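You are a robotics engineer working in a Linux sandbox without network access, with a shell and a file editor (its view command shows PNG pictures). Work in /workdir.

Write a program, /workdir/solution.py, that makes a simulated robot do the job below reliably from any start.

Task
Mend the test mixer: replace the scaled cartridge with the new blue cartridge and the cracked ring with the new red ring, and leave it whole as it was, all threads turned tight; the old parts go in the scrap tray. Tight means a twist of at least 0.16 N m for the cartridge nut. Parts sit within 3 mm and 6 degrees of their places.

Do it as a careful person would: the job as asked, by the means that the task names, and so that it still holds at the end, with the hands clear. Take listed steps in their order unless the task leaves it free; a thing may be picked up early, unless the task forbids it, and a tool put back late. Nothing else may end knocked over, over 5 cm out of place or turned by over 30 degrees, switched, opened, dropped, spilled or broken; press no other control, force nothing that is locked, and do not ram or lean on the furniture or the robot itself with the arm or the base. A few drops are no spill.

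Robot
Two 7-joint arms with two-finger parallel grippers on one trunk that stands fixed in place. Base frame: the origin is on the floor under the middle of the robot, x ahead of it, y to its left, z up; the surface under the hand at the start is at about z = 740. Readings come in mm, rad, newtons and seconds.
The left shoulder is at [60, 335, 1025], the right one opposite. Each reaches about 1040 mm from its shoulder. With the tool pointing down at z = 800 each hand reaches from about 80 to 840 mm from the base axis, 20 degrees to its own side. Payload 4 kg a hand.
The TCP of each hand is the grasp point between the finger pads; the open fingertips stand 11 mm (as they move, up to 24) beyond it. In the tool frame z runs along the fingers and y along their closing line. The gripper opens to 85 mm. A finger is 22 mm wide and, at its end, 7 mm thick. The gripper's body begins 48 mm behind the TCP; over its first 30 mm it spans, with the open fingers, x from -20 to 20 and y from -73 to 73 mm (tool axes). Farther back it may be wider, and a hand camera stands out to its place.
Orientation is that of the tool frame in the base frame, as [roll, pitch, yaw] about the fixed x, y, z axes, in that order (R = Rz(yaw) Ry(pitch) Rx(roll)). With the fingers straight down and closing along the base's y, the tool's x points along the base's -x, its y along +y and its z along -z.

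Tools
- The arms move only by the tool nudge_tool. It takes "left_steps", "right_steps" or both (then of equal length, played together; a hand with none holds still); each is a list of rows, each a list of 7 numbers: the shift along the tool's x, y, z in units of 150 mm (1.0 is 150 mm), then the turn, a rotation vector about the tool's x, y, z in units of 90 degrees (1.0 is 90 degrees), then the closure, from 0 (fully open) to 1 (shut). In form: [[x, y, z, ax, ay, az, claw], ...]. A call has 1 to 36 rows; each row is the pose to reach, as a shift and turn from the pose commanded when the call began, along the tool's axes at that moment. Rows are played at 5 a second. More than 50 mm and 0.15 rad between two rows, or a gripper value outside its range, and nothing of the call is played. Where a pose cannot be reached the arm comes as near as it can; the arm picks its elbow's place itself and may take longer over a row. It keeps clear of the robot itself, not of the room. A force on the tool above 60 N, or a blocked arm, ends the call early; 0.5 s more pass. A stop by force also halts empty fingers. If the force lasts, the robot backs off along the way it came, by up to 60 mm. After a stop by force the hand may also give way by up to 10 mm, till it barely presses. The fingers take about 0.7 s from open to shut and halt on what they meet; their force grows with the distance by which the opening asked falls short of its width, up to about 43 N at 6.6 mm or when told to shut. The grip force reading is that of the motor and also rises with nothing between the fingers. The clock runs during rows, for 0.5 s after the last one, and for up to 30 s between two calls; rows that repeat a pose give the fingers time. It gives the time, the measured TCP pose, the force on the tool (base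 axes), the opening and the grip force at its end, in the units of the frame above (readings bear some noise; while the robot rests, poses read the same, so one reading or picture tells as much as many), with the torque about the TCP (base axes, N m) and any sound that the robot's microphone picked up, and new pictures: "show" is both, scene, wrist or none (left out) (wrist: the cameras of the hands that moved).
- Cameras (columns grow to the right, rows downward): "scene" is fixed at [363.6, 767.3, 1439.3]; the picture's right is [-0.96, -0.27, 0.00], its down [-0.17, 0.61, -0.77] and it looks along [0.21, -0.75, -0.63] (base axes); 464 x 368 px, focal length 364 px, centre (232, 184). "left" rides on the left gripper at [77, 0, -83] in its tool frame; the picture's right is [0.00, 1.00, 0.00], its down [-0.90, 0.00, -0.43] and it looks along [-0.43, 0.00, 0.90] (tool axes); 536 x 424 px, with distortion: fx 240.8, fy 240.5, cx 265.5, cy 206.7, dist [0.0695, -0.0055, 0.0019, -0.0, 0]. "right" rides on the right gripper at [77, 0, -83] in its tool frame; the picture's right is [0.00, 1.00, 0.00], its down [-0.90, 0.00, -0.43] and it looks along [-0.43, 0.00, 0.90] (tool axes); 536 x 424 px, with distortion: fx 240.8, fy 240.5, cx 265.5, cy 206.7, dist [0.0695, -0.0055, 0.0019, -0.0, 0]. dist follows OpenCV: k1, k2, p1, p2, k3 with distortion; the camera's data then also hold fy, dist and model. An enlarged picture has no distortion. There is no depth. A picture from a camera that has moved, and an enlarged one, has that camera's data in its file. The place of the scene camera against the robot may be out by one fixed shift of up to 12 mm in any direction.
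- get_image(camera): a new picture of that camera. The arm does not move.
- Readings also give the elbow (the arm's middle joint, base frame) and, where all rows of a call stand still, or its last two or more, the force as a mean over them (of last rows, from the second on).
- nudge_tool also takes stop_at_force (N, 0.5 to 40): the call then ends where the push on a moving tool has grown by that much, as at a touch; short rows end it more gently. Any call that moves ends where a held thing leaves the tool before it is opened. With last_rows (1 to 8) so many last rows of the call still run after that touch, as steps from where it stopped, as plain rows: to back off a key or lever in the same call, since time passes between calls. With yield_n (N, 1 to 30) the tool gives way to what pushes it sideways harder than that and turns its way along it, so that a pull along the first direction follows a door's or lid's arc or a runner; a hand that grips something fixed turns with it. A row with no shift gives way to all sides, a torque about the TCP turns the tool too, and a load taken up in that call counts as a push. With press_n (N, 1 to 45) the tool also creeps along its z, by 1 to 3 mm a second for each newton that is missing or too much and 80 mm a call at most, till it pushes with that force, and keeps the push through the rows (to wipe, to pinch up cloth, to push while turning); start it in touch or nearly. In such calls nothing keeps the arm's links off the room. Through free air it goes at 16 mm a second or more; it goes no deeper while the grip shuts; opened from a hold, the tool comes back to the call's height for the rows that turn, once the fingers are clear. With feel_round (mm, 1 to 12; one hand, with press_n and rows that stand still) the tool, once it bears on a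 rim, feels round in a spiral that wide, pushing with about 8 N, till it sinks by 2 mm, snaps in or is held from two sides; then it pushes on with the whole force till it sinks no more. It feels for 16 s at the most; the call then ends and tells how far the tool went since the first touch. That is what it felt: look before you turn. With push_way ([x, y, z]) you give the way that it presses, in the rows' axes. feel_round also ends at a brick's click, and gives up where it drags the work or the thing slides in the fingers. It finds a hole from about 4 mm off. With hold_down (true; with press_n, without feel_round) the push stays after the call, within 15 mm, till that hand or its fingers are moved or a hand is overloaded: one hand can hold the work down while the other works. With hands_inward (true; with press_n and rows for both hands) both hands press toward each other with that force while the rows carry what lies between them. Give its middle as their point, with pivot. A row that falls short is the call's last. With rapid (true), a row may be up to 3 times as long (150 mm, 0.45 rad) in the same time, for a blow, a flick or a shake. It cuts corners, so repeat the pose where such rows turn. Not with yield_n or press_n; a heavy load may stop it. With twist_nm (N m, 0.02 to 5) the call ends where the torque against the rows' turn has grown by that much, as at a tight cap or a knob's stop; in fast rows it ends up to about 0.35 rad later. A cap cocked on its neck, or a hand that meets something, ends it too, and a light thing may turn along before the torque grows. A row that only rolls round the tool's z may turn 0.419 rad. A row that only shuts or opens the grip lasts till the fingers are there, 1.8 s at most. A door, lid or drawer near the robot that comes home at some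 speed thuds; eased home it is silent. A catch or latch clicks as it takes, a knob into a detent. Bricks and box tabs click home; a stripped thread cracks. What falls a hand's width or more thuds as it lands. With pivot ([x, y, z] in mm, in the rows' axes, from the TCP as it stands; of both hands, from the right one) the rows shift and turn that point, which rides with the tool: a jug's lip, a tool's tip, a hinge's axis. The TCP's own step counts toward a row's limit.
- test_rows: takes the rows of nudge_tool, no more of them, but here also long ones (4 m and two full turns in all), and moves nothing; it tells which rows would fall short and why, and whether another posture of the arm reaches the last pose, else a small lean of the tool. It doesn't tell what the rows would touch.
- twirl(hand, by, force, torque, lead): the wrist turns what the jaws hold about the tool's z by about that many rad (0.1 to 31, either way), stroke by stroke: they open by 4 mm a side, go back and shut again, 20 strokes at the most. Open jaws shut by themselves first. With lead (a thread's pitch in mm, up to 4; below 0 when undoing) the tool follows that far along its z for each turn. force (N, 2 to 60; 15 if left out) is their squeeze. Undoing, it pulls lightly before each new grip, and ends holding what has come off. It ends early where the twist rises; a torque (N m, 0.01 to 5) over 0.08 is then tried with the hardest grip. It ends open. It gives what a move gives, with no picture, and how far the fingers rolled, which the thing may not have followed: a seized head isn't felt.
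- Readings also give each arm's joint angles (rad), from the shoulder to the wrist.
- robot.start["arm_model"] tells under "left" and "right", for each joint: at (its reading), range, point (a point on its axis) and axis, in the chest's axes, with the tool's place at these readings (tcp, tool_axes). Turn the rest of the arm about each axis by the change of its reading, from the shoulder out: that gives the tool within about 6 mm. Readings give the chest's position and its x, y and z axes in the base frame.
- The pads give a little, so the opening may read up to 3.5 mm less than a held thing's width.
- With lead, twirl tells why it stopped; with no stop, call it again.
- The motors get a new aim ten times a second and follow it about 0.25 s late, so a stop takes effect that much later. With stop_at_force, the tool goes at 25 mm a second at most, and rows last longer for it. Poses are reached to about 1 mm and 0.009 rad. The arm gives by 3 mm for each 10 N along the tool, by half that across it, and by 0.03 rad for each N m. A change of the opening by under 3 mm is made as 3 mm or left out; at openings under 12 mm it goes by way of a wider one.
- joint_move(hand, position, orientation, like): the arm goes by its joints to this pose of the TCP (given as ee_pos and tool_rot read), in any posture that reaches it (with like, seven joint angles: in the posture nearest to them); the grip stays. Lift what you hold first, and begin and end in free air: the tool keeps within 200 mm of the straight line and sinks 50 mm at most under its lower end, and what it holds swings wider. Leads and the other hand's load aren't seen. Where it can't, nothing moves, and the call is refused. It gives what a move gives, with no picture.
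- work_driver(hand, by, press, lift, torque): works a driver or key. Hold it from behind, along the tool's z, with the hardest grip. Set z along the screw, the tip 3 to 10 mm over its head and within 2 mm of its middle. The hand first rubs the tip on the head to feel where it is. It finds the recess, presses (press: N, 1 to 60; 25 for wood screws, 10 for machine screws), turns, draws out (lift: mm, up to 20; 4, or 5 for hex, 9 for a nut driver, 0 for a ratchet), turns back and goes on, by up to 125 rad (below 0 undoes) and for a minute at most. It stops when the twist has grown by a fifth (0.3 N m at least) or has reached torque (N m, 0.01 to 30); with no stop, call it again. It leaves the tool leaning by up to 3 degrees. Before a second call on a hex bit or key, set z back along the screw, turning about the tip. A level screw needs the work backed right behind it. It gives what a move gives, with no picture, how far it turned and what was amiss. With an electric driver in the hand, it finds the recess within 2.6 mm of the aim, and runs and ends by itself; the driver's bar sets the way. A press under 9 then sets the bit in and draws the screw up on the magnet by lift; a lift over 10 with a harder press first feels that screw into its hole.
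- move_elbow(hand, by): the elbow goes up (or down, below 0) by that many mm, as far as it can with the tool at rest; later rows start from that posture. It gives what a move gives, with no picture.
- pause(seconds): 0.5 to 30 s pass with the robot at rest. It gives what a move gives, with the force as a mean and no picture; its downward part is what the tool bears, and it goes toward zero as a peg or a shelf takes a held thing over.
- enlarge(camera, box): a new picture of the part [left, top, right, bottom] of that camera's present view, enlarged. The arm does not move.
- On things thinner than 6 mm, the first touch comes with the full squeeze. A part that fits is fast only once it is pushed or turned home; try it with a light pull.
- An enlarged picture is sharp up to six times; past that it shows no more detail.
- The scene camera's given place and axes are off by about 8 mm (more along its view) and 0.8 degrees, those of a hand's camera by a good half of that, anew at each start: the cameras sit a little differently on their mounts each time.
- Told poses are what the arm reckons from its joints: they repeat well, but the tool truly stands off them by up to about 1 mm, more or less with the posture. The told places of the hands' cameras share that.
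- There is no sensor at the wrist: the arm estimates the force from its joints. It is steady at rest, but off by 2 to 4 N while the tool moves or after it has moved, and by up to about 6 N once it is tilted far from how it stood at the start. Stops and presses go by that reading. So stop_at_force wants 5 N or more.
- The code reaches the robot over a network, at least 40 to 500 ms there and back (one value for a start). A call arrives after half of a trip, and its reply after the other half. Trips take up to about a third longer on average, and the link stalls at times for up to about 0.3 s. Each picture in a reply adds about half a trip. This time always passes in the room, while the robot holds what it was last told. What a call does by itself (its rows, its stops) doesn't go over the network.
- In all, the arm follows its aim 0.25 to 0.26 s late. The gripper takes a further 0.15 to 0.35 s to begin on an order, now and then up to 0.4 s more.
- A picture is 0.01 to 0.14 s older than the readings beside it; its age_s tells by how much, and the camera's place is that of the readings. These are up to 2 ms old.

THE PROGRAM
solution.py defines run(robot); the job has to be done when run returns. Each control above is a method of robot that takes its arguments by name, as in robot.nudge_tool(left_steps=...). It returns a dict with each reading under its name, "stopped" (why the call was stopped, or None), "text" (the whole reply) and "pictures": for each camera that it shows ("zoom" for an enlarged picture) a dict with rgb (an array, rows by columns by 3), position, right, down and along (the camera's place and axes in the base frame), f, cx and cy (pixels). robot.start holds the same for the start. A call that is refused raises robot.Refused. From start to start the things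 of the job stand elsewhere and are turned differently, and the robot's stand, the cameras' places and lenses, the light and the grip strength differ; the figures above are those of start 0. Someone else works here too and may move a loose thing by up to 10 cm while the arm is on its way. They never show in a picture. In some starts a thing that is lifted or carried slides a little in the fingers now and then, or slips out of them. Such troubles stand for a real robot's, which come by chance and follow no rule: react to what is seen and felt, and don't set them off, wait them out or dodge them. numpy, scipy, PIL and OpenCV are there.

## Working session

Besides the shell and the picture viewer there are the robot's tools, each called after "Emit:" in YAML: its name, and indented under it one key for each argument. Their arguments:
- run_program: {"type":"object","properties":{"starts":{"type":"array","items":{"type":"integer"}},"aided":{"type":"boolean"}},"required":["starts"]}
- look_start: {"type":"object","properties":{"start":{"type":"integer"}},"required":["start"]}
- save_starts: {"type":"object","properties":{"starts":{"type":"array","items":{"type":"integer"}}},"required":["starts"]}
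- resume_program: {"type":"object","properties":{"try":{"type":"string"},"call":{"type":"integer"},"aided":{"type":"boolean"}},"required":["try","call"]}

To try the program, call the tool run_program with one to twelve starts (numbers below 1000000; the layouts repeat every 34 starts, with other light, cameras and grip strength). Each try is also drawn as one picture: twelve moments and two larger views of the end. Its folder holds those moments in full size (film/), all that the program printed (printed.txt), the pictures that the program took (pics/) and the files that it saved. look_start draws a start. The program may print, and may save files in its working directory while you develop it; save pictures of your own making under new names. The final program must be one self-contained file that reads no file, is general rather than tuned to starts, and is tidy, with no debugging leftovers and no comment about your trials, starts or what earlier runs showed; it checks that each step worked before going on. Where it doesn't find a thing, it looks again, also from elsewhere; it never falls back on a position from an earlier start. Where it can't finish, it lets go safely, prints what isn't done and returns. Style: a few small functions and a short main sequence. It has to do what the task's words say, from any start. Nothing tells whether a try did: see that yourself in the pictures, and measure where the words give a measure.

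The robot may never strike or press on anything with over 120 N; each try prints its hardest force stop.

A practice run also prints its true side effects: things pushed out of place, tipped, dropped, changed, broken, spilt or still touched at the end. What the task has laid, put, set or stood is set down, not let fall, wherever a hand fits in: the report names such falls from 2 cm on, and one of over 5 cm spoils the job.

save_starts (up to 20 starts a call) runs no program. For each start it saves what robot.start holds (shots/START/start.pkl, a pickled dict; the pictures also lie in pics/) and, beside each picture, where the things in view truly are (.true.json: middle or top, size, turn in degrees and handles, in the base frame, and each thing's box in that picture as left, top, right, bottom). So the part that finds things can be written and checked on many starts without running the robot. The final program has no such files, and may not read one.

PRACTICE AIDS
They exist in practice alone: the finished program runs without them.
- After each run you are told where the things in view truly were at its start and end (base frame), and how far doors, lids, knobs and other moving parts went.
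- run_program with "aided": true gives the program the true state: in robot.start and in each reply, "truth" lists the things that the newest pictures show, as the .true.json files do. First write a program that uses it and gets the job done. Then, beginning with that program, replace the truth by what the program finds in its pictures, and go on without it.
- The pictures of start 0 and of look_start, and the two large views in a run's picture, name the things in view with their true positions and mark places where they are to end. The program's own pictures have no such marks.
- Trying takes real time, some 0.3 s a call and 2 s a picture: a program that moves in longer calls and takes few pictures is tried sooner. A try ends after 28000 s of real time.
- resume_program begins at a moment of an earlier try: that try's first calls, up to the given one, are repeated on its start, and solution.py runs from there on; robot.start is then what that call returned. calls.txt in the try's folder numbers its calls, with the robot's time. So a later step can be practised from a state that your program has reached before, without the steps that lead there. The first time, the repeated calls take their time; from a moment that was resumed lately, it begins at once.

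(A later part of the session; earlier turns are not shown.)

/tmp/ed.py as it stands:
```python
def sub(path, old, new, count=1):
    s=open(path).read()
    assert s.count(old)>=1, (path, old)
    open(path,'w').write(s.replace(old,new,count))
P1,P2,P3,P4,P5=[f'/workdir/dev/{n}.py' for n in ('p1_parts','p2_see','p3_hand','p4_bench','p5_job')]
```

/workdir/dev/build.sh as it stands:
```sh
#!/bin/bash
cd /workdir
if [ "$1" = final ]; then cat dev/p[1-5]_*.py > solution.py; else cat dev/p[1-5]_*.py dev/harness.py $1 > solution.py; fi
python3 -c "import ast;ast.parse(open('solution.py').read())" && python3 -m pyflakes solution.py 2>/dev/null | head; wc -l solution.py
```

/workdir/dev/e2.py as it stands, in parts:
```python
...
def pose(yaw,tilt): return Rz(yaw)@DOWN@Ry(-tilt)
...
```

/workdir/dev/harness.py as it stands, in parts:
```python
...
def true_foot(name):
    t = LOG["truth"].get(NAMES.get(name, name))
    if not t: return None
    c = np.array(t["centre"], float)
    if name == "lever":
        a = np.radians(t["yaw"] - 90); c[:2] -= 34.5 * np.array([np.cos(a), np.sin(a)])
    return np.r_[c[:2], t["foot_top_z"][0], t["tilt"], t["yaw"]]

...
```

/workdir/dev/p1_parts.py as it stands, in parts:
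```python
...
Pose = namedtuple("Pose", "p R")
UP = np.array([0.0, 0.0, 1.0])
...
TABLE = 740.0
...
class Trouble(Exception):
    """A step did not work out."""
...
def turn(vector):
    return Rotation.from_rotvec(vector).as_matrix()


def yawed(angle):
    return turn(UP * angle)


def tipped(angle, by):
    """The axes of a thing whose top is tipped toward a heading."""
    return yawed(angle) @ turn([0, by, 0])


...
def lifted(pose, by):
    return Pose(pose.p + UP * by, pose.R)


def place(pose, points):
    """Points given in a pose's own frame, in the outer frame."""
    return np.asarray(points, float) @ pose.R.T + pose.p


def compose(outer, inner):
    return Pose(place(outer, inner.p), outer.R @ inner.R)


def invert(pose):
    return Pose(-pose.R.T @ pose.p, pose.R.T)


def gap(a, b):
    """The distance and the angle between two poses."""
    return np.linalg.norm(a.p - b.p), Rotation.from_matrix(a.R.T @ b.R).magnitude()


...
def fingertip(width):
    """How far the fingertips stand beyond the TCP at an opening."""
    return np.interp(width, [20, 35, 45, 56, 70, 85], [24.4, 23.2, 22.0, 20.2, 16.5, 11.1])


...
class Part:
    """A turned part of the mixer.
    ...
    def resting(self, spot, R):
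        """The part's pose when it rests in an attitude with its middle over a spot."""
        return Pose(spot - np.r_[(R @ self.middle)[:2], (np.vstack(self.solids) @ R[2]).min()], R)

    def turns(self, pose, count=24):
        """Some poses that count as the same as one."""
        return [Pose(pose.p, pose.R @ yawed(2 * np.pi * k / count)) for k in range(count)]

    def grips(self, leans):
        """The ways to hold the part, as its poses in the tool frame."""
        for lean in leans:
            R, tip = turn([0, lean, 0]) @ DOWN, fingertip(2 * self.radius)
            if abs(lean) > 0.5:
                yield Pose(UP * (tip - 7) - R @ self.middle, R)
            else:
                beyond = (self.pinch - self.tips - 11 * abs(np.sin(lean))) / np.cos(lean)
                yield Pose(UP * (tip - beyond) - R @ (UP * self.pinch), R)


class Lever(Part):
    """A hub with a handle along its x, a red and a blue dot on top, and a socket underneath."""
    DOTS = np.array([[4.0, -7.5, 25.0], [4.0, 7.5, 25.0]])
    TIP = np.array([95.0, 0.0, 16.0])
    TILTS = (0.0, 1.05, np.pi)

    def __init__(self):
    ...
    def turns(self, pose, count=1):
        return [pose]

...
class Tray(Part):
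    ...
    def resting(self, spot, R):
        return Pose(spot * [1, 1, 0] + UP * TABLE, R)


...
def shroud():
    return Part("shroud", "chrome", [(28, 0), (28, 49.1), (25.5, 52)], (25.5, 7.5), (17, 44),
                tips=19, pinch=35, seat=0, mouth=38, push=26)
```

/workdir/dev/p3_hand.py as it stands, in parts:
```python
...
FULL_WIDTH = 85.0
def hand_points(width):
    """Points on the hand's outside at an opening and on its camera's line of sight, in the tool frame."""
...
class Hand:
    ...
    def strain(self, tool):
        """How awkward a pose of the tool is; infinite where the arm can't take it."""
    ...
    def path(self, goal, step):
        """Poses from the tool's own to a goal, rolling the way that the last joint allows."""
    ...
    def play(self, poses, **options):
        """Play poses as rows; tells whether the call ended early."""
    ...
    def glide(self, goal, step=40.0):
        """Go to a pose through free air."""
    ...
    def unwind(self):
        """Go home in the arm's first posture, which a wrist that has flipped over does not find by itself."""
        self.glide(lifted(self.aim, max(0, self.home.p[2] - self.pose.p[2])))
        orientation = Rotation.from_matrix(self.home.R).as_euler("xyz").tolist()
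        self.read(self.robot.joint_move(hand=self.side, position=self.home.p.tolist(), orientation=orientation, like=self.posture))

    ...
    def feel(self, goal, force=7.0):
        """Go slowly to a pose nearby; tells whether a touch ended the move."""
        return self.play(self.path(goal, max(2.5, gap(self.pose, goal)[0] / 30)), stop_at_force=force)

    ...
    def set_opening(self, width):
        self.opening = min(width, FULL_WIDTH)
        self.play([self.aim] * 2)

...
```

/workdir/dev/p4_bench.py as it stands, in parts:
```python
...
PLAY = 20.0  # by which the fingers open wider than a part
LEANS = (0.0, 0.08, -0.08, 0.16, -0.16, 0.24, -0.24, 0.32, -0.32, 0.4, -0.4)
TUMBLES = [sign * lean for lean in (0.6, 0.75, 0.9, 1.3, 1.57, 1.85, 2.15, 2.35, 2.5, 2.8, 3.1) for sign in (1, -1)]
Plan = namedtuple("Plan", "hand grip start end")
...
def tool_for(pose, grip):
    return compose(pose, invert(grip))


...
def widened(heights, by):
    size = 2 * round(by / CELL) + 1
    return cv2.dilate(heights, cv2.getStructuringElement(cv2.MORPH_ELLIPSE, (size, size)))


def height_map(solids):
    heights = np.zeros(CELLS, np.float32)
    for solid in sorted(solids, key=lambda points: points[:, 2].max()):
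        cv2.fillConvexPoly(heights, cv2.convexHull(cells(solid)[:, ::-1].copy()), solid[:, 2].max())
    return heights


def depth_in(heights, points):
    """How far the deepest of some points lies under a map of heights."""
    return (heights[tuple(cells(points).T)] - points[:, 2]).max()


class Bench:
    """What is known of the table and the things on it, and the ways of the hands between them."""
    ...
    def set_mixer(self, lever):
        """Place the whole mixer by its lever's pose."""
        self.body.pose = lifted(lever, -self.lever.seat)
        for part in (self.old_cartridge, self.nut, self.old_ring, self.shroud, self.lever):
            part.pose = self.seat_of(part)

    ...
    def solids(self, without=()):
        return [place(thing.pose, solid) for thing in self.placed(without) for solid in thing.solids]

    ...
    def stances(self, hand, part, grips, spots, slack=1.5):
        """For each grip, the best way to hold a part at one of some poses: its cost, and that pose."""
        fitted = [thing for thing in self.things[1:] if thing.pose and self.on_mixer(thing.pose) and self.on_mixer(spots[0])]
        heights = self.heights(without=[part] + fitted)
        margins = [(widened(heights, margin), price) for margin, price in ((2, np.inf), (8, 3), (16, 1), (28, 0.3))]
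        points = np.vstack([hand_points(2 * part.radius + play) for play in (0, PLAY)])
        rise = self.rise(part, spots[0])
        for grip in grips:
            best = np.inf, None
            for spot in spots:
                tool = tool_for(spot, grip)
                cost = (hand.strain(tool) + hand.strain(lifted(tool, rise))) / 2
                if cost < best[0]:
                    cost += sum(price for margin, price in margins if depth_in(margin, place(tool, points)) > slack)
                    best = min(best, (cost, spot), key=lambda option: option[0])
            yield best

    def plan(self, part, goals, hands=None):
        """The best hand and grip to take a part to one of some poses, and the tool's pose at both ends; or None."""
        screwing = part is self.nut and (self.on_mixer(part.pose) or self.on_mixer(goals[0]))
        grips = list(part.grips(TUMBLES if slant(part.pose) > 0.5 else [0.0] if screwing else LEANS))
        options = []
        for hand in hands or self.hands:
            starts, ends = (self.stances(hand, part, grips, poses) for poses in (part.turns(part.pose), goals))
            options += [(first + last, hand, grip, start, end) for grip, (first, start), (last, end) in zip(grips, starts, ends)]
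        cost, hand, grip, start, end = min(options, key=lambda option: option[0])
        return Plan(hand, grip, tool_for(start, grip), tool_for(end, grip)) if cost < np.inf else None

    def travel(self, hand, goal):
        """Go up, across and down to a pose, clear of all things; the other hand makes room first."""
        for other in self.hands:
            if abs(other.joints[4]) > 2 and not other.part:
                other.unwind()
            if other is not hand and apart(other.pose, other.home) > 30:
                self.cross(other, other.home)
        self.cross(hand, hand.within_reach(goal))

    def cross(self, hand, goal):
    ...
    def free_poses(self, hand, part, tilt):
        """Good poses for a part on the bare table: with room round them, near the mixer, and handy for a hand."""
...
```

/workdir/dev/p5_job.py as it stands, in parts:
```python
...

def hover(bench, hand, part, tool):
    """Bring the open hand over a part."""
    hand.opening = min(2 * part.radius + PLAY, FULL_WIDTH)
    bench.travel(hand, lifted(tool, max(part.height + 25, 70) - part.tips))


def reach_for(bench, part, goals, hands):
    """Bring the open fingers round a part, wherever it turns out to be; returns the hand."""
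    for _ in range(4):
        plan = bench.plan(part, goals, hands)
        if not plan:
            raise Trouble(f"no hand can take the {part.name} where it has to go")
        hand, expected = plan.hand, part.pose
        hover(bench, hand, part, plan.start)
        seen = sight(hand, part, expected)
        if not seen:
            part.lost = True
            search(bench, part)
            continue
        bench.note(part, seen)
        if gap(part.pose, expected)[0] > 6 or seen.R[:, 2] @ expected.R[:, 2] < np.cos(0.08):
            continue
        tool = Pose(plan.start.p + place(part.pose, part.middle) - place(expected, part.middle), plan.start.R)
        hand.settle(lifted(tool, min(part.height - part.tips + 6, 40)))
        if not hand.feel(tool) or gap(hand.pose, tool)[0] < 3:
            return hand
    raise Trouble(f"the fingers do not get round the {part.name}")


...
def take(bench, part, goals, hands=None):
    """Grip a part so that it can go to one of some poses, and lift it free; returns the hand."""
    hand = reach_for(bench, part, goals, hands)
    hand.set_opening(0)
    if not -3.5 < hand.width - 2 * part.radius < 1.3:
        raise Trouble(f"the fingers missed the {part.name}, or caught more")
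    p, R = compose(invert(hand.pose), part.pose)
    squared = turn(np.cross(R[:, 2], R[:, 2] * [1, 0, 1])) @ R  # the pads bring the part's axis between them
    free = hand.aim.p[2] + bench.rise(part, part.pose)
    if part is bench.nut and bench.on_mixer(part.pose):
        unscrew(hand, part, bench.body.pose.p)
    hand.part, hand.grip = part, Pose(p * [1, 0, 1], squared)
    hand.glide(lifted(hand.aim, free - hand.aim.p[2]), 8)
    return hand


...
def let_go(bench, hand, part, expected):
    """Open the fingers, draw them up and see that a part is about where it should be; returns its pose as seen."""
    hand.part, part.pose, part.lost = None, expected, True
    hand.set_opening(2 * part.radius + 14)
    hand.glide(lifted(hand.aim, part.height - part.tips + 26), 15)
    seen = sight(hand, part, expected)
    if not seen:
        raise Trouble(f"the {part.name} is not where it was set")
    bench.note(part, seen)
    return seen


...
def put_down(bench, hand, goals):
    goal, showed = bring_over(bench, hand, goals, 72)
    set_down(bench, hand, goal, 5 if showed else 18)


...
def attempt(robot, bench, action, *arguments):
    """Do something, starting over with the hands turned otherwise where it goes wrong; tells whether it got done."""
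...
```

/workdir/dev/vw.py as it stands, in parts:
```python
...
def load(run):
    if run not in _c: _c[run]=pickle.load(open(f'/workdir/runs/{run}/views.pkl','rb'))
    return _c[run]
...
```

```bash
cd /workdir; grep -B14 -A22 "slipped" runs/022_start35/log.txt | cut -c1-235; grep -B8 -A8 "TROUBLE" runs/022_start37/log.txt | cut -c1-220
```

```text
[133  269.0] take scaled cartridge
[133  269.0]   plan scaled cartridge left lean -0.00 rolls 0.79 2.26 [629.41  -0.86 891.04] [756.24 220.85 783.88] 0.2s
[134  271.7]     nudge l 5  p [499.2 296.9 950.6] F [-0.2 -0.3 -0.2] Tz -0.12 w 55.2 j [ 0.2  0.4  0.2  1.7 -0.1  1.1  2.3] 
[135  274.4]     nudge l 10  p [630.   -1.4 966. ] F [-0.5  0.  -0.8] Tz -0.09 w 55.2 j [ 0.5  1.   0.1  0.6 -0.   1.6  2.4] 
[136  274.4]   see 38 l scaled cartridge  score 0.65 (0.65 0.65) p [629.93  -1.53 851.1 ] axis [-0.  0.  1.] yaw -179.4 moved [ 0.52 -0.67 -0.73] ERR [-0.07 -0.53 -0.9 ] true tilt/yaw [  0. -90.] 0.5s
[137  276.6]     nudge l 4  p [630.1  -2.  931.7] F [-1.  -0.2 -1.5] Tz 0.01 w 55.2 j [ 0.5  1.   0.   0.7 -0.   1.5  2.4] 
[138  277.6]     nudge l 2  p [630.2  -2.  931.9] F [-1.  -0.3 -1.4] Tz 0.01 w 55.2 j [ 0.5  1.   0.   0.7 -0.   1.5  2.4] 
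[139  281.7]     nudge l 17 {'stop_at_force': 7.0} p [630.4  -1.3 891.2] F [-0.9  0.3 -0.4] Tz -0.09 w 55.2 j [ 0.5  1.   0.   0.8 -0.   1.4  2.4] 
[140  283.3]     nudge l 2  p [630.4  -1.2 891.1] F [-1.1  0.  -0.5] Tz -0.22 w 34.5 j [ 0.5  1.   0.   0.8 -0.   1.4  2.4] 
[141  284.8]     nudge l 4  p [630.1  -1.3 913.7] F [-0.1 -0.4 -1.3] Tz -0.12 w 34.5 j [ 0.5  1.   0.   0.7 -0.   1.4  2.4] 
[141  284.8] bring_over left
[142  285.9]     nudge l 2  p [630.   -1.1 917.2] F [-1.  -1.1 -1.2] Tz -0.19 w 34.5 j [ 0.5  1.   0.   0.7 -0.   1.4  2.4] 
[143  287.9]     nudge l 16  p [685.5  96.4 916.7] F [-0.8 -0.9 -0.1] Tz -0.14 w 0.0 j [ 0.4  1.   0.2  0.7 -0.2  1.5  1.8] STOP stopped in row 7 (left hand): the held thing left the tool; the commanded pose is now the measured o
[143  287.9]       TEXT heard: thud | stopped in row 7 (left hand): the held thing left the tool; the commanded pose is now the measured one KEY
[143  287.9] TROUBLE the scaled cartridge slipped out of the fingers
[144  289.3]     nudge l 2  p [685.3  96.2 916.4] F [-0.9 -0.9  0. ] Tz -0.15 w 12.0 j [ 0.4  1.   0.2  0.7 -0.2  1.5  1.8] 
[144  289.3] search scaled cartridge
[145  291.0]     nudge l 5  p [ 713.    85.6 1060.2] F [-2.4  1.1 -1.2] Tz -0.18 w 12.0 j [ 0.4  0.9  0.2  0.4 -0.2  1.7  1.5] 
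[146  291.0] pick_out left left scaled cartridge
[147  291.0]   see 40 l scaled cartridge  score 0.51 (0.36 0.27 0.21 0.18 0.51 0.51) p [713.28 147.29 760.69] axis [ 0.87 -0.49  0.  ] yaw -36.3 moved [-0.7   0.54  3.19] ERR [-1.04 -2.2   3.74] true tilt/yaw [90. 61.] 1.4s
[148  291.0]   see 41 l scaled cartridge  score 0.42 (0.45 0.39 0.43 0.39 0.47 0.42) p [637.5    1.66 867.65] axis [-0. -0.  1.] yaw -176.5 moved [8.08 2.52 1.81] ERR [-106.54 -131.38  144.6 ] true tilt/yaw [90. 61.] 1.8s
[149  296.8]     nudge l 4  p [ 719.2  193.9 1059.6] F [-0.6  0.  -0.6] Tz -0.29 w 12.0 j [ 0.2  0.9  0.2  0.4 -0.2  1.7  1.5] 
[150  296.8] pick_out left left scaled cartridge
[151  296.8]   see 43 l scaled cartridge  score 0.48 (0.51 0.48 0.27 0.17 0.27 0.28) p [713.35 148.29 760.82] axis [ 0.88 -0.48  0.01] yaw -29.3 moved [-0.63 -0.96  3.32] ERR [-0.91 -1.09  4.01] true tilt/yaw [90. 61.] 1.4s
[152  296.8]   see 44 scaled cartridge nothing 3
[153  302.8]     nudge l 13  p [ 329.9  430.6 1080.9] F [-0.6  0.2  0.6] Tz -0.05 w 12.0 j [-0.1 -0.1  0.3  1.8  0.   1.4  2.4] 
[154  307.0]     nudge r 17  p [ 786.6   14.6 1060.4] F [0.6 0.3 1.5] Tz 0.22 w 70.5 j [ 0.4  1.  -0.3  0.3  0.3  1.3  1.4] 
[155  307.0] pick_out right right scaled cartridge
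[156  307.0]   see 46 r scaled cartridge  score 0.54 (0.55 0.54 0.27 0.28 0.28 0.24) p [712.04 148.18 760.24] axis [ 0.88 -0.47 -0.01] yaw 153.7 moved [ 0.57 -1.07  2.74] ERR [-2.07 -0.93  3.06] true tilt/yaw [90. 61.] 1.2s
[157  307.0]   see 47 scaled cartridge nothing 3
[158  311.7]     nudge r 8  p [ 542.9   17.5 1060.6] F [0.3 0.9 0.8] Tz 0.04 w 70.5 j [ 0.5  0.8 -0.3  0.7  0.2  1.7  1.4] 
[159  311.7] pick_out right right scaled cartridge
[160  311.7]   see 49 r scaled cartridge  score 0.65 (0.66 0.65 0.66 0.65 0.30 0.28) p [709.96 147.84 758.85] axis [ 0.88 -0.48 -0.  ] yaw -174.2 moved [ 5.33 10.55  1.35] ERR [-4.21 -1.38  1.81] true tilt/yaw [90. 61.] 1.1s
[161  311.7]   see 50 r scaled cartridge  score 0.34 (0.36 0.32 0.37 0.34 0.37 0.34) p [614.37   7.96 863.9 ] axis [ 0. -0.  1.] yaw 179.9 moved [-15.04   8.81  -1.94] ERR [-129.52 -125.11  140.85] true tilt/yaw [90. 61.] 1.5s
[161  311.7] scrap scaled cartridge
[161  311.7] lay_aside scaled cartridge
[161  311.7]   plan scaled cartridge NONE
[214  537.0]   plan red ring right lean -0.00 rolls 0.82 0.58 [ 609.91 -307.07  765.37] [ 629.56 -149.78  914.8 ] 0.1s
[215  539.3]     nudge r 2  p [ 603.6 -296.5  838.3] F [-2.2 -3.4 -2. ] Tz -0.16 w 54.4 j [-0.3  0.8 -0.6  1.4  0.5  1.   2.2] 
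[216  540.7]     nudge r 3  p [ 609.8 -307.5  838.6] F [-1.6 -0.7 -2.6] Tz -0.04 w 54.4 j [-0.2  0.8 -0.5  1.4  0.4  1.   2. ] 
[217  541.9]     nudge r 2  p [ 609.9 -307.   833.5] F [-1.7 -1.3 -1.8] Tz 0.03 w 54.4 j [-0.2  0.8 -0.5  1.4  0.5  1.   2. ] 
[218  541.9]   see 51 r red ring  score 0.82 (0.82 0.82) p [ 610.23 -307.43  738.36] axis [ 0. -0.  1.] yaw 0.2 moved [ 0.41 -0.4  -1.71] ERR [-0.77 -0.43 -1.64] true tilt/yaw [  0. 176.] 0.4s
[219  544.5]     nudge r 5  p [ 610.3 -307.7  778.4] F [-1.5 -0.9  0.6] Tz 0.11 w 54.4 j [-0.2  0.9 -0.5  1.4  0.5  0.9  2. ] 
[220  546.7]     nudge r 6 {'stop_at_force': 7.0} p [ 610.  -308.1  765.4] F [-0.8 -0.8  0.4] Tz 0.14 w 54.4 j [-0.2  0.9 -0.5  1.4  0.5  0.9  2. ] 
[221  548.7]     nudge r 2  p [ 610.1 -308.1  765.6] F [-0.9 -0.7  0.6] Tz 0.11 w 0.0 j [-0.2  0.9 -0.5  1.4  0.5  0.9  2. ] 
[221  548.7] TROUBLE the fingers missed the red ring, or caught more
[222  550.3]     nudge r 2  p [ 610.1 -308.1  765.6] F [-0.8 -0.7  0.6] Tz 0.12 w 12.0 j [-0.2  0.9 -0.5  1.4  0.5  0.9  2. ] 
[222  550.3] fit red ring cartridge nut
[222  550.3]   plan red ring right lean -0.00 rolls 1.88 1.89 [ 610.28 -307.48  765.34] [ 629.56 -149.78  914.8 ] 0.2s
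[222  550.3]   plan red ring right lean -0.00 rolls 1.88 1.89 [ 610.28 -307.48  765.34] [ 629.56 -149.78  914.8 ] 0.2s
[223  552.7]     nudge r 6  p [ 610.  -307.3  956.4] F [-1.8 -0.5  0.2] Tz -0.06 w 84.8 j [-0.3  0.7 -0.6  1.2  0.4  1.3  2.1] 
[224  555.3]     nudge r 8  p [ 629.  -149.3  973.1] F [-0.7 -1.5  0. ] Tz -0.06 w 84.8 j [ 0.2  0.8 -0.4  1.   0.3  1.4  1.1] 
[225  555.3]   see 52 r cartridge nut  score 0.55 (0.55 0.55) p [ 629.39 -150.72  852.08] axis [-0.  0.  1.] yaw 179.8 moved [-0.17 -0.93 -1.43] ERR [-0.61 -0.72 -1.92] true tilt/yaw [  0. 179.] 0.4s
[225  555.3] take red ring
```

View /workdir/runs/022_start35/film.png

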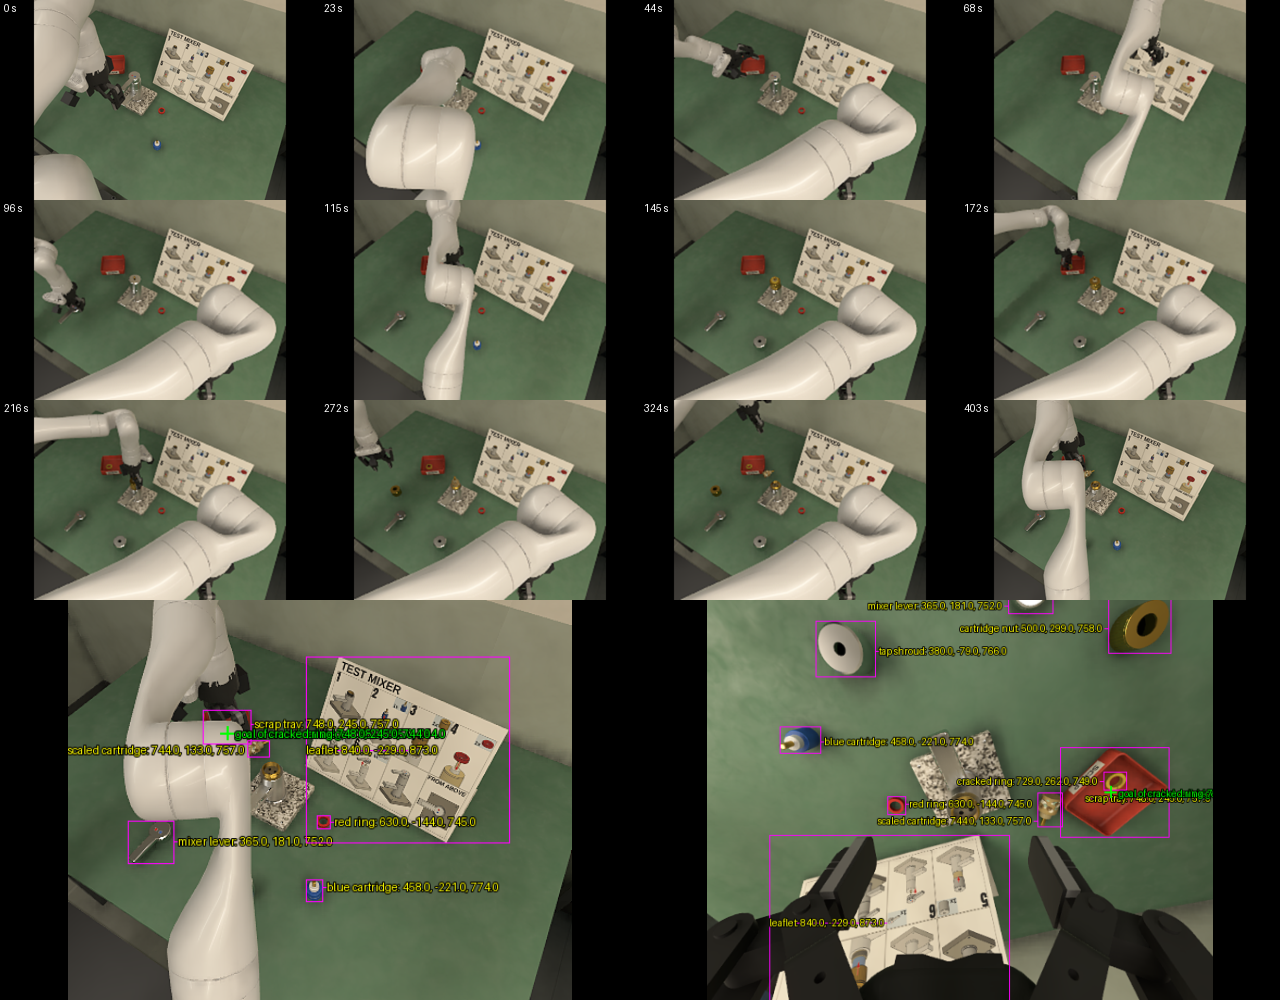

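```bash
cd /workdir; ls shots | head -3; cat > /tmp/feas.py <<'E'
import sys; sys.path.insert(0,'/workdir/dev')
import vw
from vw import *
from multiprocessing import Pool
import os
class R: start=pickle.load(open(sorted(glob.glob('/workdir/shots/*/start.pkl'))[0],'rb'))
def bench_for(bx,by,tx,ty,ta):
    b=Bench(R); b.set_mixer(Pose(np.array([bx,by,904.]),yawed(np.pi)))
    b.tray.pose=Pose(np.array([tx,ty,740.]),yawed(np.radians(ta+90)))
    b.bare[:]=(b.grid[...,0]>300)&(b.grid[...,0]<900)&(abs(b.grid[...,1])<600); b.seen[:]=True
    for t in (b.lever,b.shroud,b.nut,b.old_ring): t.pose=None
    return b
def feasible(b,part,play,shifts=(0,),ends=False,margin=2):
    heights=widened(b.heights(without=[part]),margin)
    w=part.height if ends else 2*part.radius
    pts=np.vstack([hand_points(w),hand_points(min(w+play,85))])
    if ends:
        grips=[Pose(UP*(fingertip(w)-7)-Rr@(UP*part.height/2),Rr) for Rr in (turn([np.pi/2,0,0]),turn([-np.pi/2,0,0]))]
    else:
        grips=[Pose(g.p+g.R[:,2]*s,g.R) for g in part.grips(TUMBLES) for s in shifts]
    for h in b.hands:
        for g in grips:
            for sp in part.turns(part.pose):
                t=tool_for(sp,g)
                if h.strain(t)+h.strain(lifted(t,40))<np.inf and depth_in(heights,place(t,pts))<=1.5: return True
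    return False
LAY=[(630,0,748,245,-55),(680,50,679,293,-107),(630,-150,632,128,-82),(630,-50,495,234,-117),(680,-100,604,289,-108),(630,-50,665,168,-103)]
def one(seed):
    rng=np.random.default_rng(seed); L=LAY[seed%6]; b=bench_for(*L)
    part=[b.old_cartridge,b.shroud][seed//6%2]; b.old_cartridge.pose=None
    H=b.heights()
    def free(p):
        q=place(p,part.solids[0]); m=height_map([q])>0
        return (H[m]<=TABLE+.5).all()
    while True:
        a=rng.uniform(0,2*np.pi); r=rng.uniform(80,200)
        p=part.resting(np.array([L[0]+r*np.cos(a),L[1]+r*np.sin(a),740]),tipped(rng.uniform(0,2*np.pi),np.pi/2))
        if free(p) and p.p[0]<800: break
    way=np.cross(UP,p.R[:,2])*rng.choice([-1,1]); hit=False
    for _ in range(int(rng.uniform(0,40))):
        q=Pose(p.p+2*way,p.R)
        if not free(q): hit=True; break
        p=q
    part.pose=p
    return (part.name,hit,feasible(b,part,20),feasible(b,part,8),feasible(b,part,8,(0,-8,8)),feasible(b,part,8,(0,-8,8)) or feasible(b,part,12,ends=True),feasible(b,part,20) or feasible(b,part,20,ends=True))
if __name__=='__main__':
    b=bench_for(630,0,748,245,-55); part=b.old_cartridge; part.pose=Pose(np.array([714.3,149.3,757.5]),tipped(np.arctan2(-.48,.88),np.pi/2))
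    print('start35',feasible(b,part,20),feasible(b,part,12),feasible(b,part,8),feasible(b,part,8,(0,-8,8)),feasible(b,part,12,ends=True))
    with Pool(os.cpu_count()) as P: res=P.map(one,range(240))
    for n in ('scaled cartridge','shroud'):
        for hit in (False,True):
            a=np.array([r[2:] for r in res if r[0]==n and r[1]==hit]); print(n,'against something' if hit else 'free',len(a),a.mean(0))
E
time python3 /tmp/feas.py; nproc
```

```text
0
1
10
start35 False False False False True
scaled cartridge free 93 [0.97 0.97 0.98 0.99 0.98]
scaled cartridge against something 27 [0.52 0.52 0.67 0.93 0.89]
shroud free 96 [1. 1. 1. 1. 1.]
shroud against something 24 [0.88 0.92 0.92 1.   1.  ]
2
real	0m24.476s
user	0m43.162s
sys	0m3.426s
```

```bash
cd /workdir; grep -A22 "TROUBLE" runs/022_start37/log.txt | tail -13 | cut -c1-220; for s in 34 35 36 37 38 39 40 41 43 44 45 51; do grep -h -A1 "'press_n': 26" runs/022_start$s/log.txt | grep -E "press_n|TEXT" | cut -c14-105 | tr '\n' ' ' | sed 's/nudge//g; s/  */ /g'; grep -c press_on_top runs/022_start$s/log.txt; done
```

```text
[226  558.3]     nudge r 6  p [ 610.  -307.2  913.2] F [-2.  -0.9 -0.4] Tz -0.06 w 54.0 j [-0.1  0.7 -0.3  1.3  0.2  1.2  1.1] 
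[227  559.9]     nudge r 4  p [ 610.7 -307.4  832.9] F [-2.4 -0.5 -1. ] Tz -0.03 w 54.0 j [-0.1  0.8 -0.3  1.4  0.3  1.   1.1] 
[228  559.9]   see 53 red ring nothing 1
[228  559.9] search red ring
[229  562.1]     nudge r 2  p [ 610.7 -307.2  838.3] F [-2.3 -0.5 -1.8] Tz -0.11 w 54.0 j [-0.1  0.8 -0.3  1.4  0.2  1.   1.1] 
[230  564.4]     nudge r 7  p [ 639.9 -305.7 1060.2] F [-1.  -1.   1.1] Tz 0.07 w 54.0 j [-0.1  0.7 -0.4  0.8  0.2  1.6  1.3] 
[231  564.4] pick_out right right red ring
[232  564.4]   see 55 r red ring  score 0.82 (0.83 0.82) p [ 511.66 -316.47  739.24] axis [-0. -0.  1.] yaw 1.8 moved [ 1.66 -1.47 -0.76] ERR [-1.34 -0.47 -0.76] true tilt/yaw [   0. -175.] 0.4s
[233  564.4]   see 56 r red ring  score 0.83 (0.84 0.83) p [ 511.7  -316.48  739.36] axis [-0. -0.  1.] yaw 3.6 moved [-0.8  -1.48 -0.64] ERR [-1.3  -0.48 -0.64] true tilt/yaw [   0. -175.] 0.3s
[233  564.4]   plan red ring right lean -0.00 rolls 2.60 1.89 [ 511.67 -316.48  765.32] [ 629.56 -149.78  914.8 ] 0.1s
[234  569.0]     nudge r 8  p [ 511.1 -316.9  838.8] F [-0.4  0.4 -0.6] Tz 0.20 w 54.0 j [-0.1  0.6 -0.2  1.8  0.1  0.8  0.4] 
[235  570.2]     nudge r 2  p [ 511.8 -316.2  833.2] F [-0.6 -0.3 -0.3] Tz 0.18 w 54.0 j [-0.1  0.6 -0.2  1.8  0.1  0.8  0.4] 
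[236  570.2]   see 57 r red ring  score 0.81 (0.82 0.81) p [ 511.4  -315.79  739.19] axis [ 0. -0.  1.] yaw 2.0 moved [-0.3   0.69 -0.83] ERR [-1.6   0.21 -0.81] true tilt/yaw [   0. -175.] 0.4s
 r 6 {'press_n': 26} p [630.7 -0.7 890.6] F [-5.4 -4.3 25.1] Tz 0.25 w 55.6 j [ 0. TEXT heard: snap KEY 0
0
 l 6 {'press_n': 26} p [680.7 50.7 885.6] F [-9. 3.3 21.3] Tz -0.19 w 54.2 j [ 0 TEXT heard: snap KEY 0
 r 6 {'press_n': 26} p [ 629.8 -149.9 890.8] F [-5.8 -6.4 24.7] Tz 0.09 w 55.6 j [ TEXT heard: snap KEY 0
 r 6 {'press_n': 26} p [630.4 -50.5 891.4] F [-8.4 -5.8 25.3] Tz 0.10 w 55.6 j [ 0. TEXT heard: snap KEY 0
 r 6 {'press_n': 26} p [630.8 -49.9 884.4] F [-3.9 -4.2 25.5] Tz -0.07 w 54.3 j [ 0 TEXT heard: snap KEY 0
 r 6 {'press_n': 26} p [631.7 -50.8 879.7] F [-0.7 -1.7 13.2] Tz 0.03 w 54.9 j [ 0. TEXT heard: snap KEY 0
 r 6 {'press_n': 26} p [ 629.8 -100. 891.4] F [-5.9 -4.2 25.3] Tz 0.02 w 55.6 j [ TEXT heard: snap KEY 0
 r 6 {'press_n': 26} p [631.4 -48.8 887.3] F [-4.7 -3.8 19.9] Tz 0.15 w 55.5 j [ 0. 1
 r 6 {'press_n': 26} p [630.2 -49.7 891.3] F [-9.2 -5.5 25. ] Tz 0.24 w 55.2 j [ 0. TEXT heard: snap KEY 0
 r 6 {'press_n': 26} p [679.2 -99.2 885.3] F [-10.7 -6.1 24.7] Tz 0.26 w 54.3 j [ TEXT heard: snap KEY 0
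 r 6 {'press_n': 26} p [631.4 -0.6 880.5] F [-0.3 -3. 16.2] Tz 0.07 w 54.3 j [ 0. TEXT heard: snap KEY 0
```

```bash
cd /workdir; mkdir -p dev/old/v22; cp dev/p*.py dev/old/v22/; python3 - <<'E'
import sys; sys.path.insert(0,'/tmp')
from ed import *
sub(P1,'mouth=38, push=26)','mouth=38, push=24)')
sub(P1,'''                yield Pose(UP * (tip - beyond) - R @ (UP * self.pinch), R)
''','''                yield Pose(UP * (tip - beyond) - R @ (UP * self.pinch), R)
            if abs(lean) == np.pi / 2 and self.height > 2 * self.radius:  # a slim part that lies, by its ends
                R = yawed(np.pi / 2) @ R
                yield Pose(UP * (fingertip(self.height) - 7) - R @ (UP * self.height / 2), R)

    def span(self, grip):
        """The opening at which the fingers hold the part in a grip."""
        return self.height if abs(grip.R[1, 2]) > 0.9 else 2 * self.radius
''')
sub(P4,'(0.6, 0.75, 0.9, 1.3, 1.57, 1.85,','(0.6, 0.75, 0.9, 1.3, np.pi / 2, 1.85,')
sub(P4,'''        points = np.vstack([hand_points(2 * part.radius + play) for play in (0, PLAY)])
        rise = self.rise(part, spots[0])
        for grip in grips:
            best = np.inf, None
''','''        rise = self.rise(part, spots[0])
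        for grip in grips:
            best = np.inf, None
            points = np.vstack([hand_points(min(part.span(grip) + play, FULL_WIDTH)) for play in (0, PLAY)])
''')
sub(P4,'''            options += [(first + last, hand, grip, start, end) for grip, (first, start), (last, end) in zip(grips, starts, ends)]
''','''            for grip, (first, start), (last, end) in zip(grips, starts, ends):
                options.append((first + last + 0.1 * part.span(grip), hand, grip, start, end))
''')
sub(P5,'''def hover(bench, hand, part, tool):
    """Bring the open hand over a part."""
    hand.opening = min(2 * part.radius + PLAY, FULL_WIDTH)
    bench.travel(hand, lifted(tool, max(part.height + 25, 70) - part.tips))


def reach_for(bench, part, goals, hands):
    """Bring the open fingers round a part, wherever it turns out to be; returns the hand."""''','''def reach_for(bench, part, goals, hands):
    """Bring the open fingers round a part, wherever it turns out to be; returns the plan that they follow."""''')
sub(P5,'''        hover(bench, hand, part, plan.start)
''','''        hand.opening = min(part.span(plan.grip) + PLAY, FULL_WIDTH)
        bench.travel(hand, lifted(plan.start, max(part.height + 25, 70) - part.tips))
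''')
sub(P5,'''        if not hand.feel(tool) or gap(hand.pose, tool)[0] < 3:
            return hand
''','''        if not hand.feel(tool) or gap(hand.pose, tool)[0] < 3:
            return plan
''')
sub(P5,'''    hand = reach_for(bench, part, goals, hands)
    hand.set_opening(0)
    if not -3.5 < hand.width - 2 * part.radius < 1.3:
        raise Trouble(f"the fingers missed the {part.name}, or caught more")
    p, R = compose(invert(hand.pose), part.pose)
    squared = turn(np.cross(R[:, 2], R[:, 2] * [1, 0, 1])) @ R  # the pads bring the part's axis between them
    free''','''    hand, planned, _, _ = reach_for(bench, part, goals, hands)
    hand.set_opening(0)
    if not -3.5 < hand.width - part.span(planned) < 1.3:
        raise Trouble(f"the fingers missed the {part.name}, or caught more")
    grip, centre = compose(invert(hand.pose), part.pose), UP * part.height / 2
    squared = turn(np.cross(grip.R[:, 2], planned.R[:, 2])) @ grip.R  # the pads square the part up and centre it
    free''')
sub(P5,'''    hand.part, hand.grip = part, Pose(p * [1, 0, 1], squared)
''','''    hand.part, hand.grip = part, Pose(place(grip, centre) * [1, 0, 1] - squared @ centre, squared)
''')
sub(P5,'''    hand.set_opening(2 * part.radius + 14)
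''','''    hand.set_opening(part.span(hand.grip) + 14)
''')
E
cat > dev/x4.py <<'E'


def _run(robot):
    """lay the blue cartridge down beside the plate or the tray, then recover it with end grips only"""
    bench = Bench(robot)
    rng = np.random.default_rng(int(abs(robot.start["left_ee_pos"][0]) * 10))
    attempt(robot, bench, survey)
    part = bench.new_cartridge
    for _ in range(2):
        def lay(bench):
            global LEANS
            goals = [pose for hand in bench.hands for pose in bench.free_poses(hand, part, np.pi / 2)]
            keep, LEANS = LEANS, (0.75, -0.75, 0.9, -0.9)
            hand = take(bench, part, goals); LEANS = keep
            put_down(bench, hand, goals)
        if not attempt(robot, bench, start_step, lay): return
        span, calls = Part.span, [0]
        mt = globals()["move_to_table"]
        def once(bench, part):
            calls[0] += 1
            grips = part.grips
            if calls[0] == 1: part.grips = lambda leans: [g for g in grips(leans) if abs(g.R[1, 2]) > 0.9]
            try: return mt(bench, part)
            finally: part.__dict__.pop("grips", None)
        globals()["move_to_table"] = once
        ok = attempt(robot, bench, start_step, take_off, part)
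        globals()["move_to_table"] = mt
        print("OK" if ok else "FAILED", calls, true_foot(part.name))
E
dev/build.sh dev/x4.py
```

```text
1342 solution.py
```

Emit:
run_program:
  starts: [35,2,5,9]
  aided: true

```text
start 35: the program ran to its end; ended at 427 s after 197 calls; force stops 0; side effects: hk cartridge is still touched; picture: runs/023_start35/film.png
truly, at the start (base frame, mm): blue cartridge middle [458.0, -221.0, 774.0], turned -62.0 degrees; red ring middle [630.0, -144.0, 745.0], turned -26.0 degrees; tap shroud middle [630.0, 0.0, 878.0], turned -90.0 degrees; mixer lever middle [595.0, 0.0, 916.0], turned -90.0 degrees; scrap tray top [748.0, 245.0, 744.0], turned -55.0 degrees
truly, at the end (base frame, mm): blue cartridge middle [400.0, 1.0, 813.0], turned -128.0 degrees; red ring middle [630.0, -144.0, 745.0], turned -26.0 degrees; tap shroud middle [630.0, 0.0, 878.0], turned -90.0 degrees; mixer lever middle [595.0, 0.0, 916.0], turned -90.0 degrees; scrap tray top [748.0, 245.0, 744.0], turned -55.0 degrees; scrap tray middle [748.0, 245.0, 757.0], turned -55.0 degrees
Trouble: the blue cartridge can't be brought to its place in this grip.
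Trouble: the blue cartridge can't be brought to its place in this grip.
Trouble: the blue cartridge can't be brought to its place in this grip.
Trouble: the right arm was stopped: stopped in row 1 (right hand): the arm was blocked (arm near the robot's body); the commanded pose is now the measured one.
OK [2] [361. 100. 740.   0. -30.]
Trouble: the blue cartridge can't be brought to its place in this grip.
Trouble: the blue cartridge can't be brought to its place in this grip.
Trouble: the blue cartridge can't be brought to its place in this grip.
Trouble: the blue cartridge can't be brought to its place in this grip.

start 2: the program ran to its end; ended at 219 s after 100 calls; force stops 0; side effects: hk cartridge is still touched; picture: runs/023_start2/film.png
truly, at the start (base frame, mm): blue cartridge middle [726.0, -97.0, 774.0], turned 26.0 degrees; red ring middle [674.0, -188.0, 745.0], turned -100.0 degrees; tap shroud middle [680.0, 50.0, 878.0], turned -90.0 degrees; mixer lever middle [645.0, 50.0, 916.0], turned -90.0 degrees; scrap tray top [679.0, 293.0, 744.0], turned -107.0 degrees
truly, at the end (base frame, mm): blue cartridge middle [481.0, 198.0, 813.0], turned 103.0 degrees; red ring middle [674.0, -188.0, 745.0], turned -100.0 degrees; tap shroud middle [680.0, 50.0, 878.0], turned -90.0 degrees; mixer lever middle [645.0, 50.0, 916.0], turned -90.0 degrees; scrap tray top [679.0, 293.0, 744.0], turned -107.0 degrees; scrap tray middle [679.0, 293.0, 757.0], turned -107.0 degrees
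Trouble: the blue cartridge can't be brought to its place in this grip.
Trouble: the blue cartridge can't be brought to its place in this grip.
Trouble: the blue cartridge can't be brought to its place in this grip.
Trouble: the blue cartridge can't be brought to its place in this grip.

start 5: the program ran to its end; ended at 138 s after 71 calls; force stops 0; side effects: hk cartridge is still touched; picture: runs/023_start5/film.png
truly, at the start (base frame, mm): blue cartridge middle [559.0, -201.0, 774.0], turned -123.0 degrees; red ring middle [394.0, -193.0, 745.0], turned 113.0 degrees; tap shroud middle [630.0, -50.0, 878.0], turned -90.0 degrees; mixer lever middle [595.0, -50.0, 916.0], turned -90.0 degrees; scrap tray top [665.0, 167.0, 744.0], turned -103.0 degrees
truly, at the end (base frame, mm): blue cartridge middle [466.0, 81.0, 869.0], turned -112.0 degrees; red ring middle [394.0, -193.0, 745.0], turned 113.0 degrees; tap shroud middle [630.0, -50.0, 878.0], turned -90.0 degrees; mixer lever middle [595.0, -50.0, 916.0], turned -90.0 degrees; scrap tray top [665.0, 167.0, 744.0], turned -103.0 degrees; scrap tray middle [665.0, 167.0, 757.0], turned -103.0 degrees
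Trouble: the blue cartridge can't be brought to its place in this grip.
Trouble: the blue cartridge can't be brought to its place in this grip.
Trouble: row 1 steps farther than a row can; nothing moved.
Trouble: the left arm fell short.

start 9: the program ran to its end; ended at 177 s after 95 calls; force stops 0; side effects: hk cartridge is still touched; picture: runs/023_start9/film.png
truly, at the start (base frame, mm): blue cartridge middle [524.0, -323.0, 774.0], turned 109.0 degrees; red ring middle [534.0, -179.0, 745.0], turned 158.0 degrees; tap shroud middle [630.0, -50.0, 878.0], turned -90.0 degrees; mixer lever middle [596.0, -50.0, 916.0], turned -90.0 degrees; scrap tray top [520.0, 296.0, 744.0], turned -58.0 degrees
truly, at the end (base frame, mm): blue cartridge middle [399.0, 1.0, 792.0], turned 154.0 degrees; red ring middle [534.0, -179.0, 745.0], turned 158.0 degrees; tap shroud middle [630.0, -50.0, 878.0], turned -90.0 degrees; mixer lever middle [596.0, -50.0, 916.0], turned -90.0 degrees; scrap tray top [520.0, 296.0, 744.0], turned -58.0 degrees; scrap tray middle [520.0, 296.0, 757.0], turned -58.0 degrees
Trouble: the blue cartridge can't be brought to its place in this grip.
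Trouble: the blue cartridge can't be brought to its place in this grip.
Trouble: the blue cartridge can't be brought to its place in this grip.
Trouble: the blue cartridge can't be brought to its place in this grip.
```

```bash
cd /workdir; tail -14 runs/023_start5/log.txt | cut -c1-220; tail -4 runs/023_start5/calls.txt | cut -c1-300; grep -B6 -A3 "blocked" runs/023_start35/log.txt | head -12| cut -c1-220; python3 - <<'E'
import sys; sys.path.insert(0,'/tmp')
from ed import *
sub(P5,'''    grip, centre = compose(invert(hand.pose), part.pose), UP * part.height / 2
    squared = turn(np.cross(grip.R[:, 2], planned.R[:, 2])) @ grip.R  # the pads square the part up and centre it
''','''    grip = min(part.turns(compose(invert(hand.pose), part.pose), 360), key=lambda option: gap(option, planned)[1])
    centre = UP * part.height / 2  # which the pads bring between them, as they square the part up
    squared = turn(np.cross(grip.R[:, 2], planned.R[:, 2])) @ grip.R
''')
E
dev/build.sh dev/x4.py
```

```text
[ 62  119.2]     nudge l 17 {'stop_at_force': 7.0} p [347.7 -56.6 770.7] F [-0.7  0.9  0. ] Tz 0.05 w 55.1 j [ 1.3  0.8 -0.   2.2  2.1  0.7  0.1] 
[ 63  120.8]     nudge l 2  p [347.5 -56.3 771.1] F [-0.8  0.4 -0.7] Tz 0.04 w 34.3 j [ 1.3  0.8 -0.   2.3  2.1  0.7  0.1] 
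[ 64  122.6]     nudge l 6  p [347.4 -56.3 811.1] F [-1.5  1.8 -0.8] Tz -0.27 w 34.3 j [1.3 0.7 0.  2.3 2.  0.6 0.2] 
[ 64  122.6] bring_over left
[ 64  122.6] TROUBLE the blue cartridge can't be brought to its place in this grip
[ 65  124.4]     nudge l 6  p [347.6 -56.3 851.4] F [ 0.4  1.5 -3.1] Tz -0.33 w 34.3 j [1.3 0.6 0.1 2.2 1.8 0.6 0.4] 
[ 65  124.4] bring_over left
[ 66  125.8]     nudge l 2  p [347.5 -56.2 856.2] F [-0.2  1.4 -3.7] Tz -0.29 w 34.3 j [1.3 0.6 0.1 2.2 1.8 0.6 0.5] 
[ 67  131.3]     nudge l 22  p [410.1  25.2 855.9] F [-0.1  0.6 -1. ] Tz -0.08 w 34.3 j [ 0.2  0.6 -0.7  2.4  2.4  0.7 -2.3] 
[ 68  136.0]     nudge l 22  p [463.   93.1 855.3] F [-2.   1.3  0.1] Tz 0.24 w 34.3 j [-0.2  2.1 -2.5  2.3  2.1  2.  -3.1] 
[ 69  137.1]     nudge l 6  p [464.1  93.4 862.8] F [-0.7 -0.1 -1.8] Tz -0.08 w 34.3 j [-0.2  2.1 -2.5  2.3  2.   2.  -3.1] 
[ 70  138.1]     nudge l 6  p [465.2  93.9 868.4] F [ 0.3  1.2 -0.7] Tz -0.15 w 34.3 j [-0.2  2.1 -2.5  2.3  2.   2.  -3.1] 
[ 70  138.1] TROUBLE the left arm fell short
[ 70  138.1] END errors [-0.6  -2.95 -3.31  0.05  0.01 -0.07] [ 2.2  -1.55  2.81  0.04  0.04 -0.01] body [629.43 -49.9  851.63] real 209 s pics 27
67 131.3 s nudge_tool
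68 136.0 s nudge_tool
69 137.1 s nudge_tool
70 138.1 s nudge_tool
[133  286.9]     nudge r 2  p [350.1  95.1 842.8] F [0.  0.8 2. ] Tz 0.25 w 34.5 j [ 1.7  0.7  0.6  2.2 -0.7 -0.2  3. ] 
[134  286.9]   see 41 r blue cartridge  score 0.63 (0.63 0.63) p [360.81 100.12 811.61] axis [ 0.01 -0.    1.  ] yaw 24.8 moved [ 0.87  0.1  -0.48] ERR [-1.19 -0.88 -0.39] true tilt/yaw [  1. -31.] 0.5s
[134  286.9] set_down right
[135  294.3]     nudge r 30 {'stop_at_force': 7.0} p [349.8  94.7 769.6] F [0.6 0.3 2.6] Tz 0.19 w 34.5 j [ 1.6  0.9  0.5  2.2 -0.5 -0.4  2.7] STOP stopped in row 30 (right hand): the force on the tool changed by as much
[135  294.3] let_go right blue cartridge
[136  295.7]     nudge r 2  p [349.1  94.2 769.8] F [0.3 0.6 2.1] Tz 0.24 w 49.1 j [ 1.6  0.9  0.5  2.2 -0.5 -0.4  2.7] 
[137  296.4]     nudge r 7  p [349.1  94.2 769.8] F [0.5 0.4 2.2] Tz 0.26 w 49.1 j [ 1.6  0.9  0.5  2.2 -0.5 -0.4  2.7] STOP stopped in row 1 (right hand): the arm was blocked (arm near the robot's body); the commanded p
[137  296.4] TROUBLE the right arm was stopped: stopped in row 1 (right hand): the arm was blocked (arm near the robot's body); the commanded pose is now the measured one
[137  296.4] search blue cartridge
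[138  297.7]     nudge r 3  p [348.6  94.6 846.5] F [-0.9  1.2  2. ] Tz 0.08 w 49.1 j [ 1.7  0.7  0.6  2.2 -0.7 -0.2  3. ] 
[139  302.9]     nudge r 19  p [ 328.9 -429.8 1080.5] F [0.  0.6 0.3] Tz 0.06 w 49.1 j [ 2.2  0.1  2.7  1.8 -0.   1.4  2.6] 
1343 solution.py
```

```bash
cd /workdir; python3 - <<'E'
import sys; sys.path.insert(0,'/tmp')
from ed import *
sub(P4,'if abs(other.joints[4]) > 2 and not other.part:','if abs(other.joints[4]) > 2:')
sub(P3,'''        self.glide(lifted(self.aim, max(0, self.home.p[2] - self.pose.p[2])))
''','''        self.play(self.path(lifted(self.aim, max(0, self.home.p[2] - self.pose.p[2])), 40))
''')
E
dev/build.sh dev/x4.py
```

```text
1343 solution.py
```

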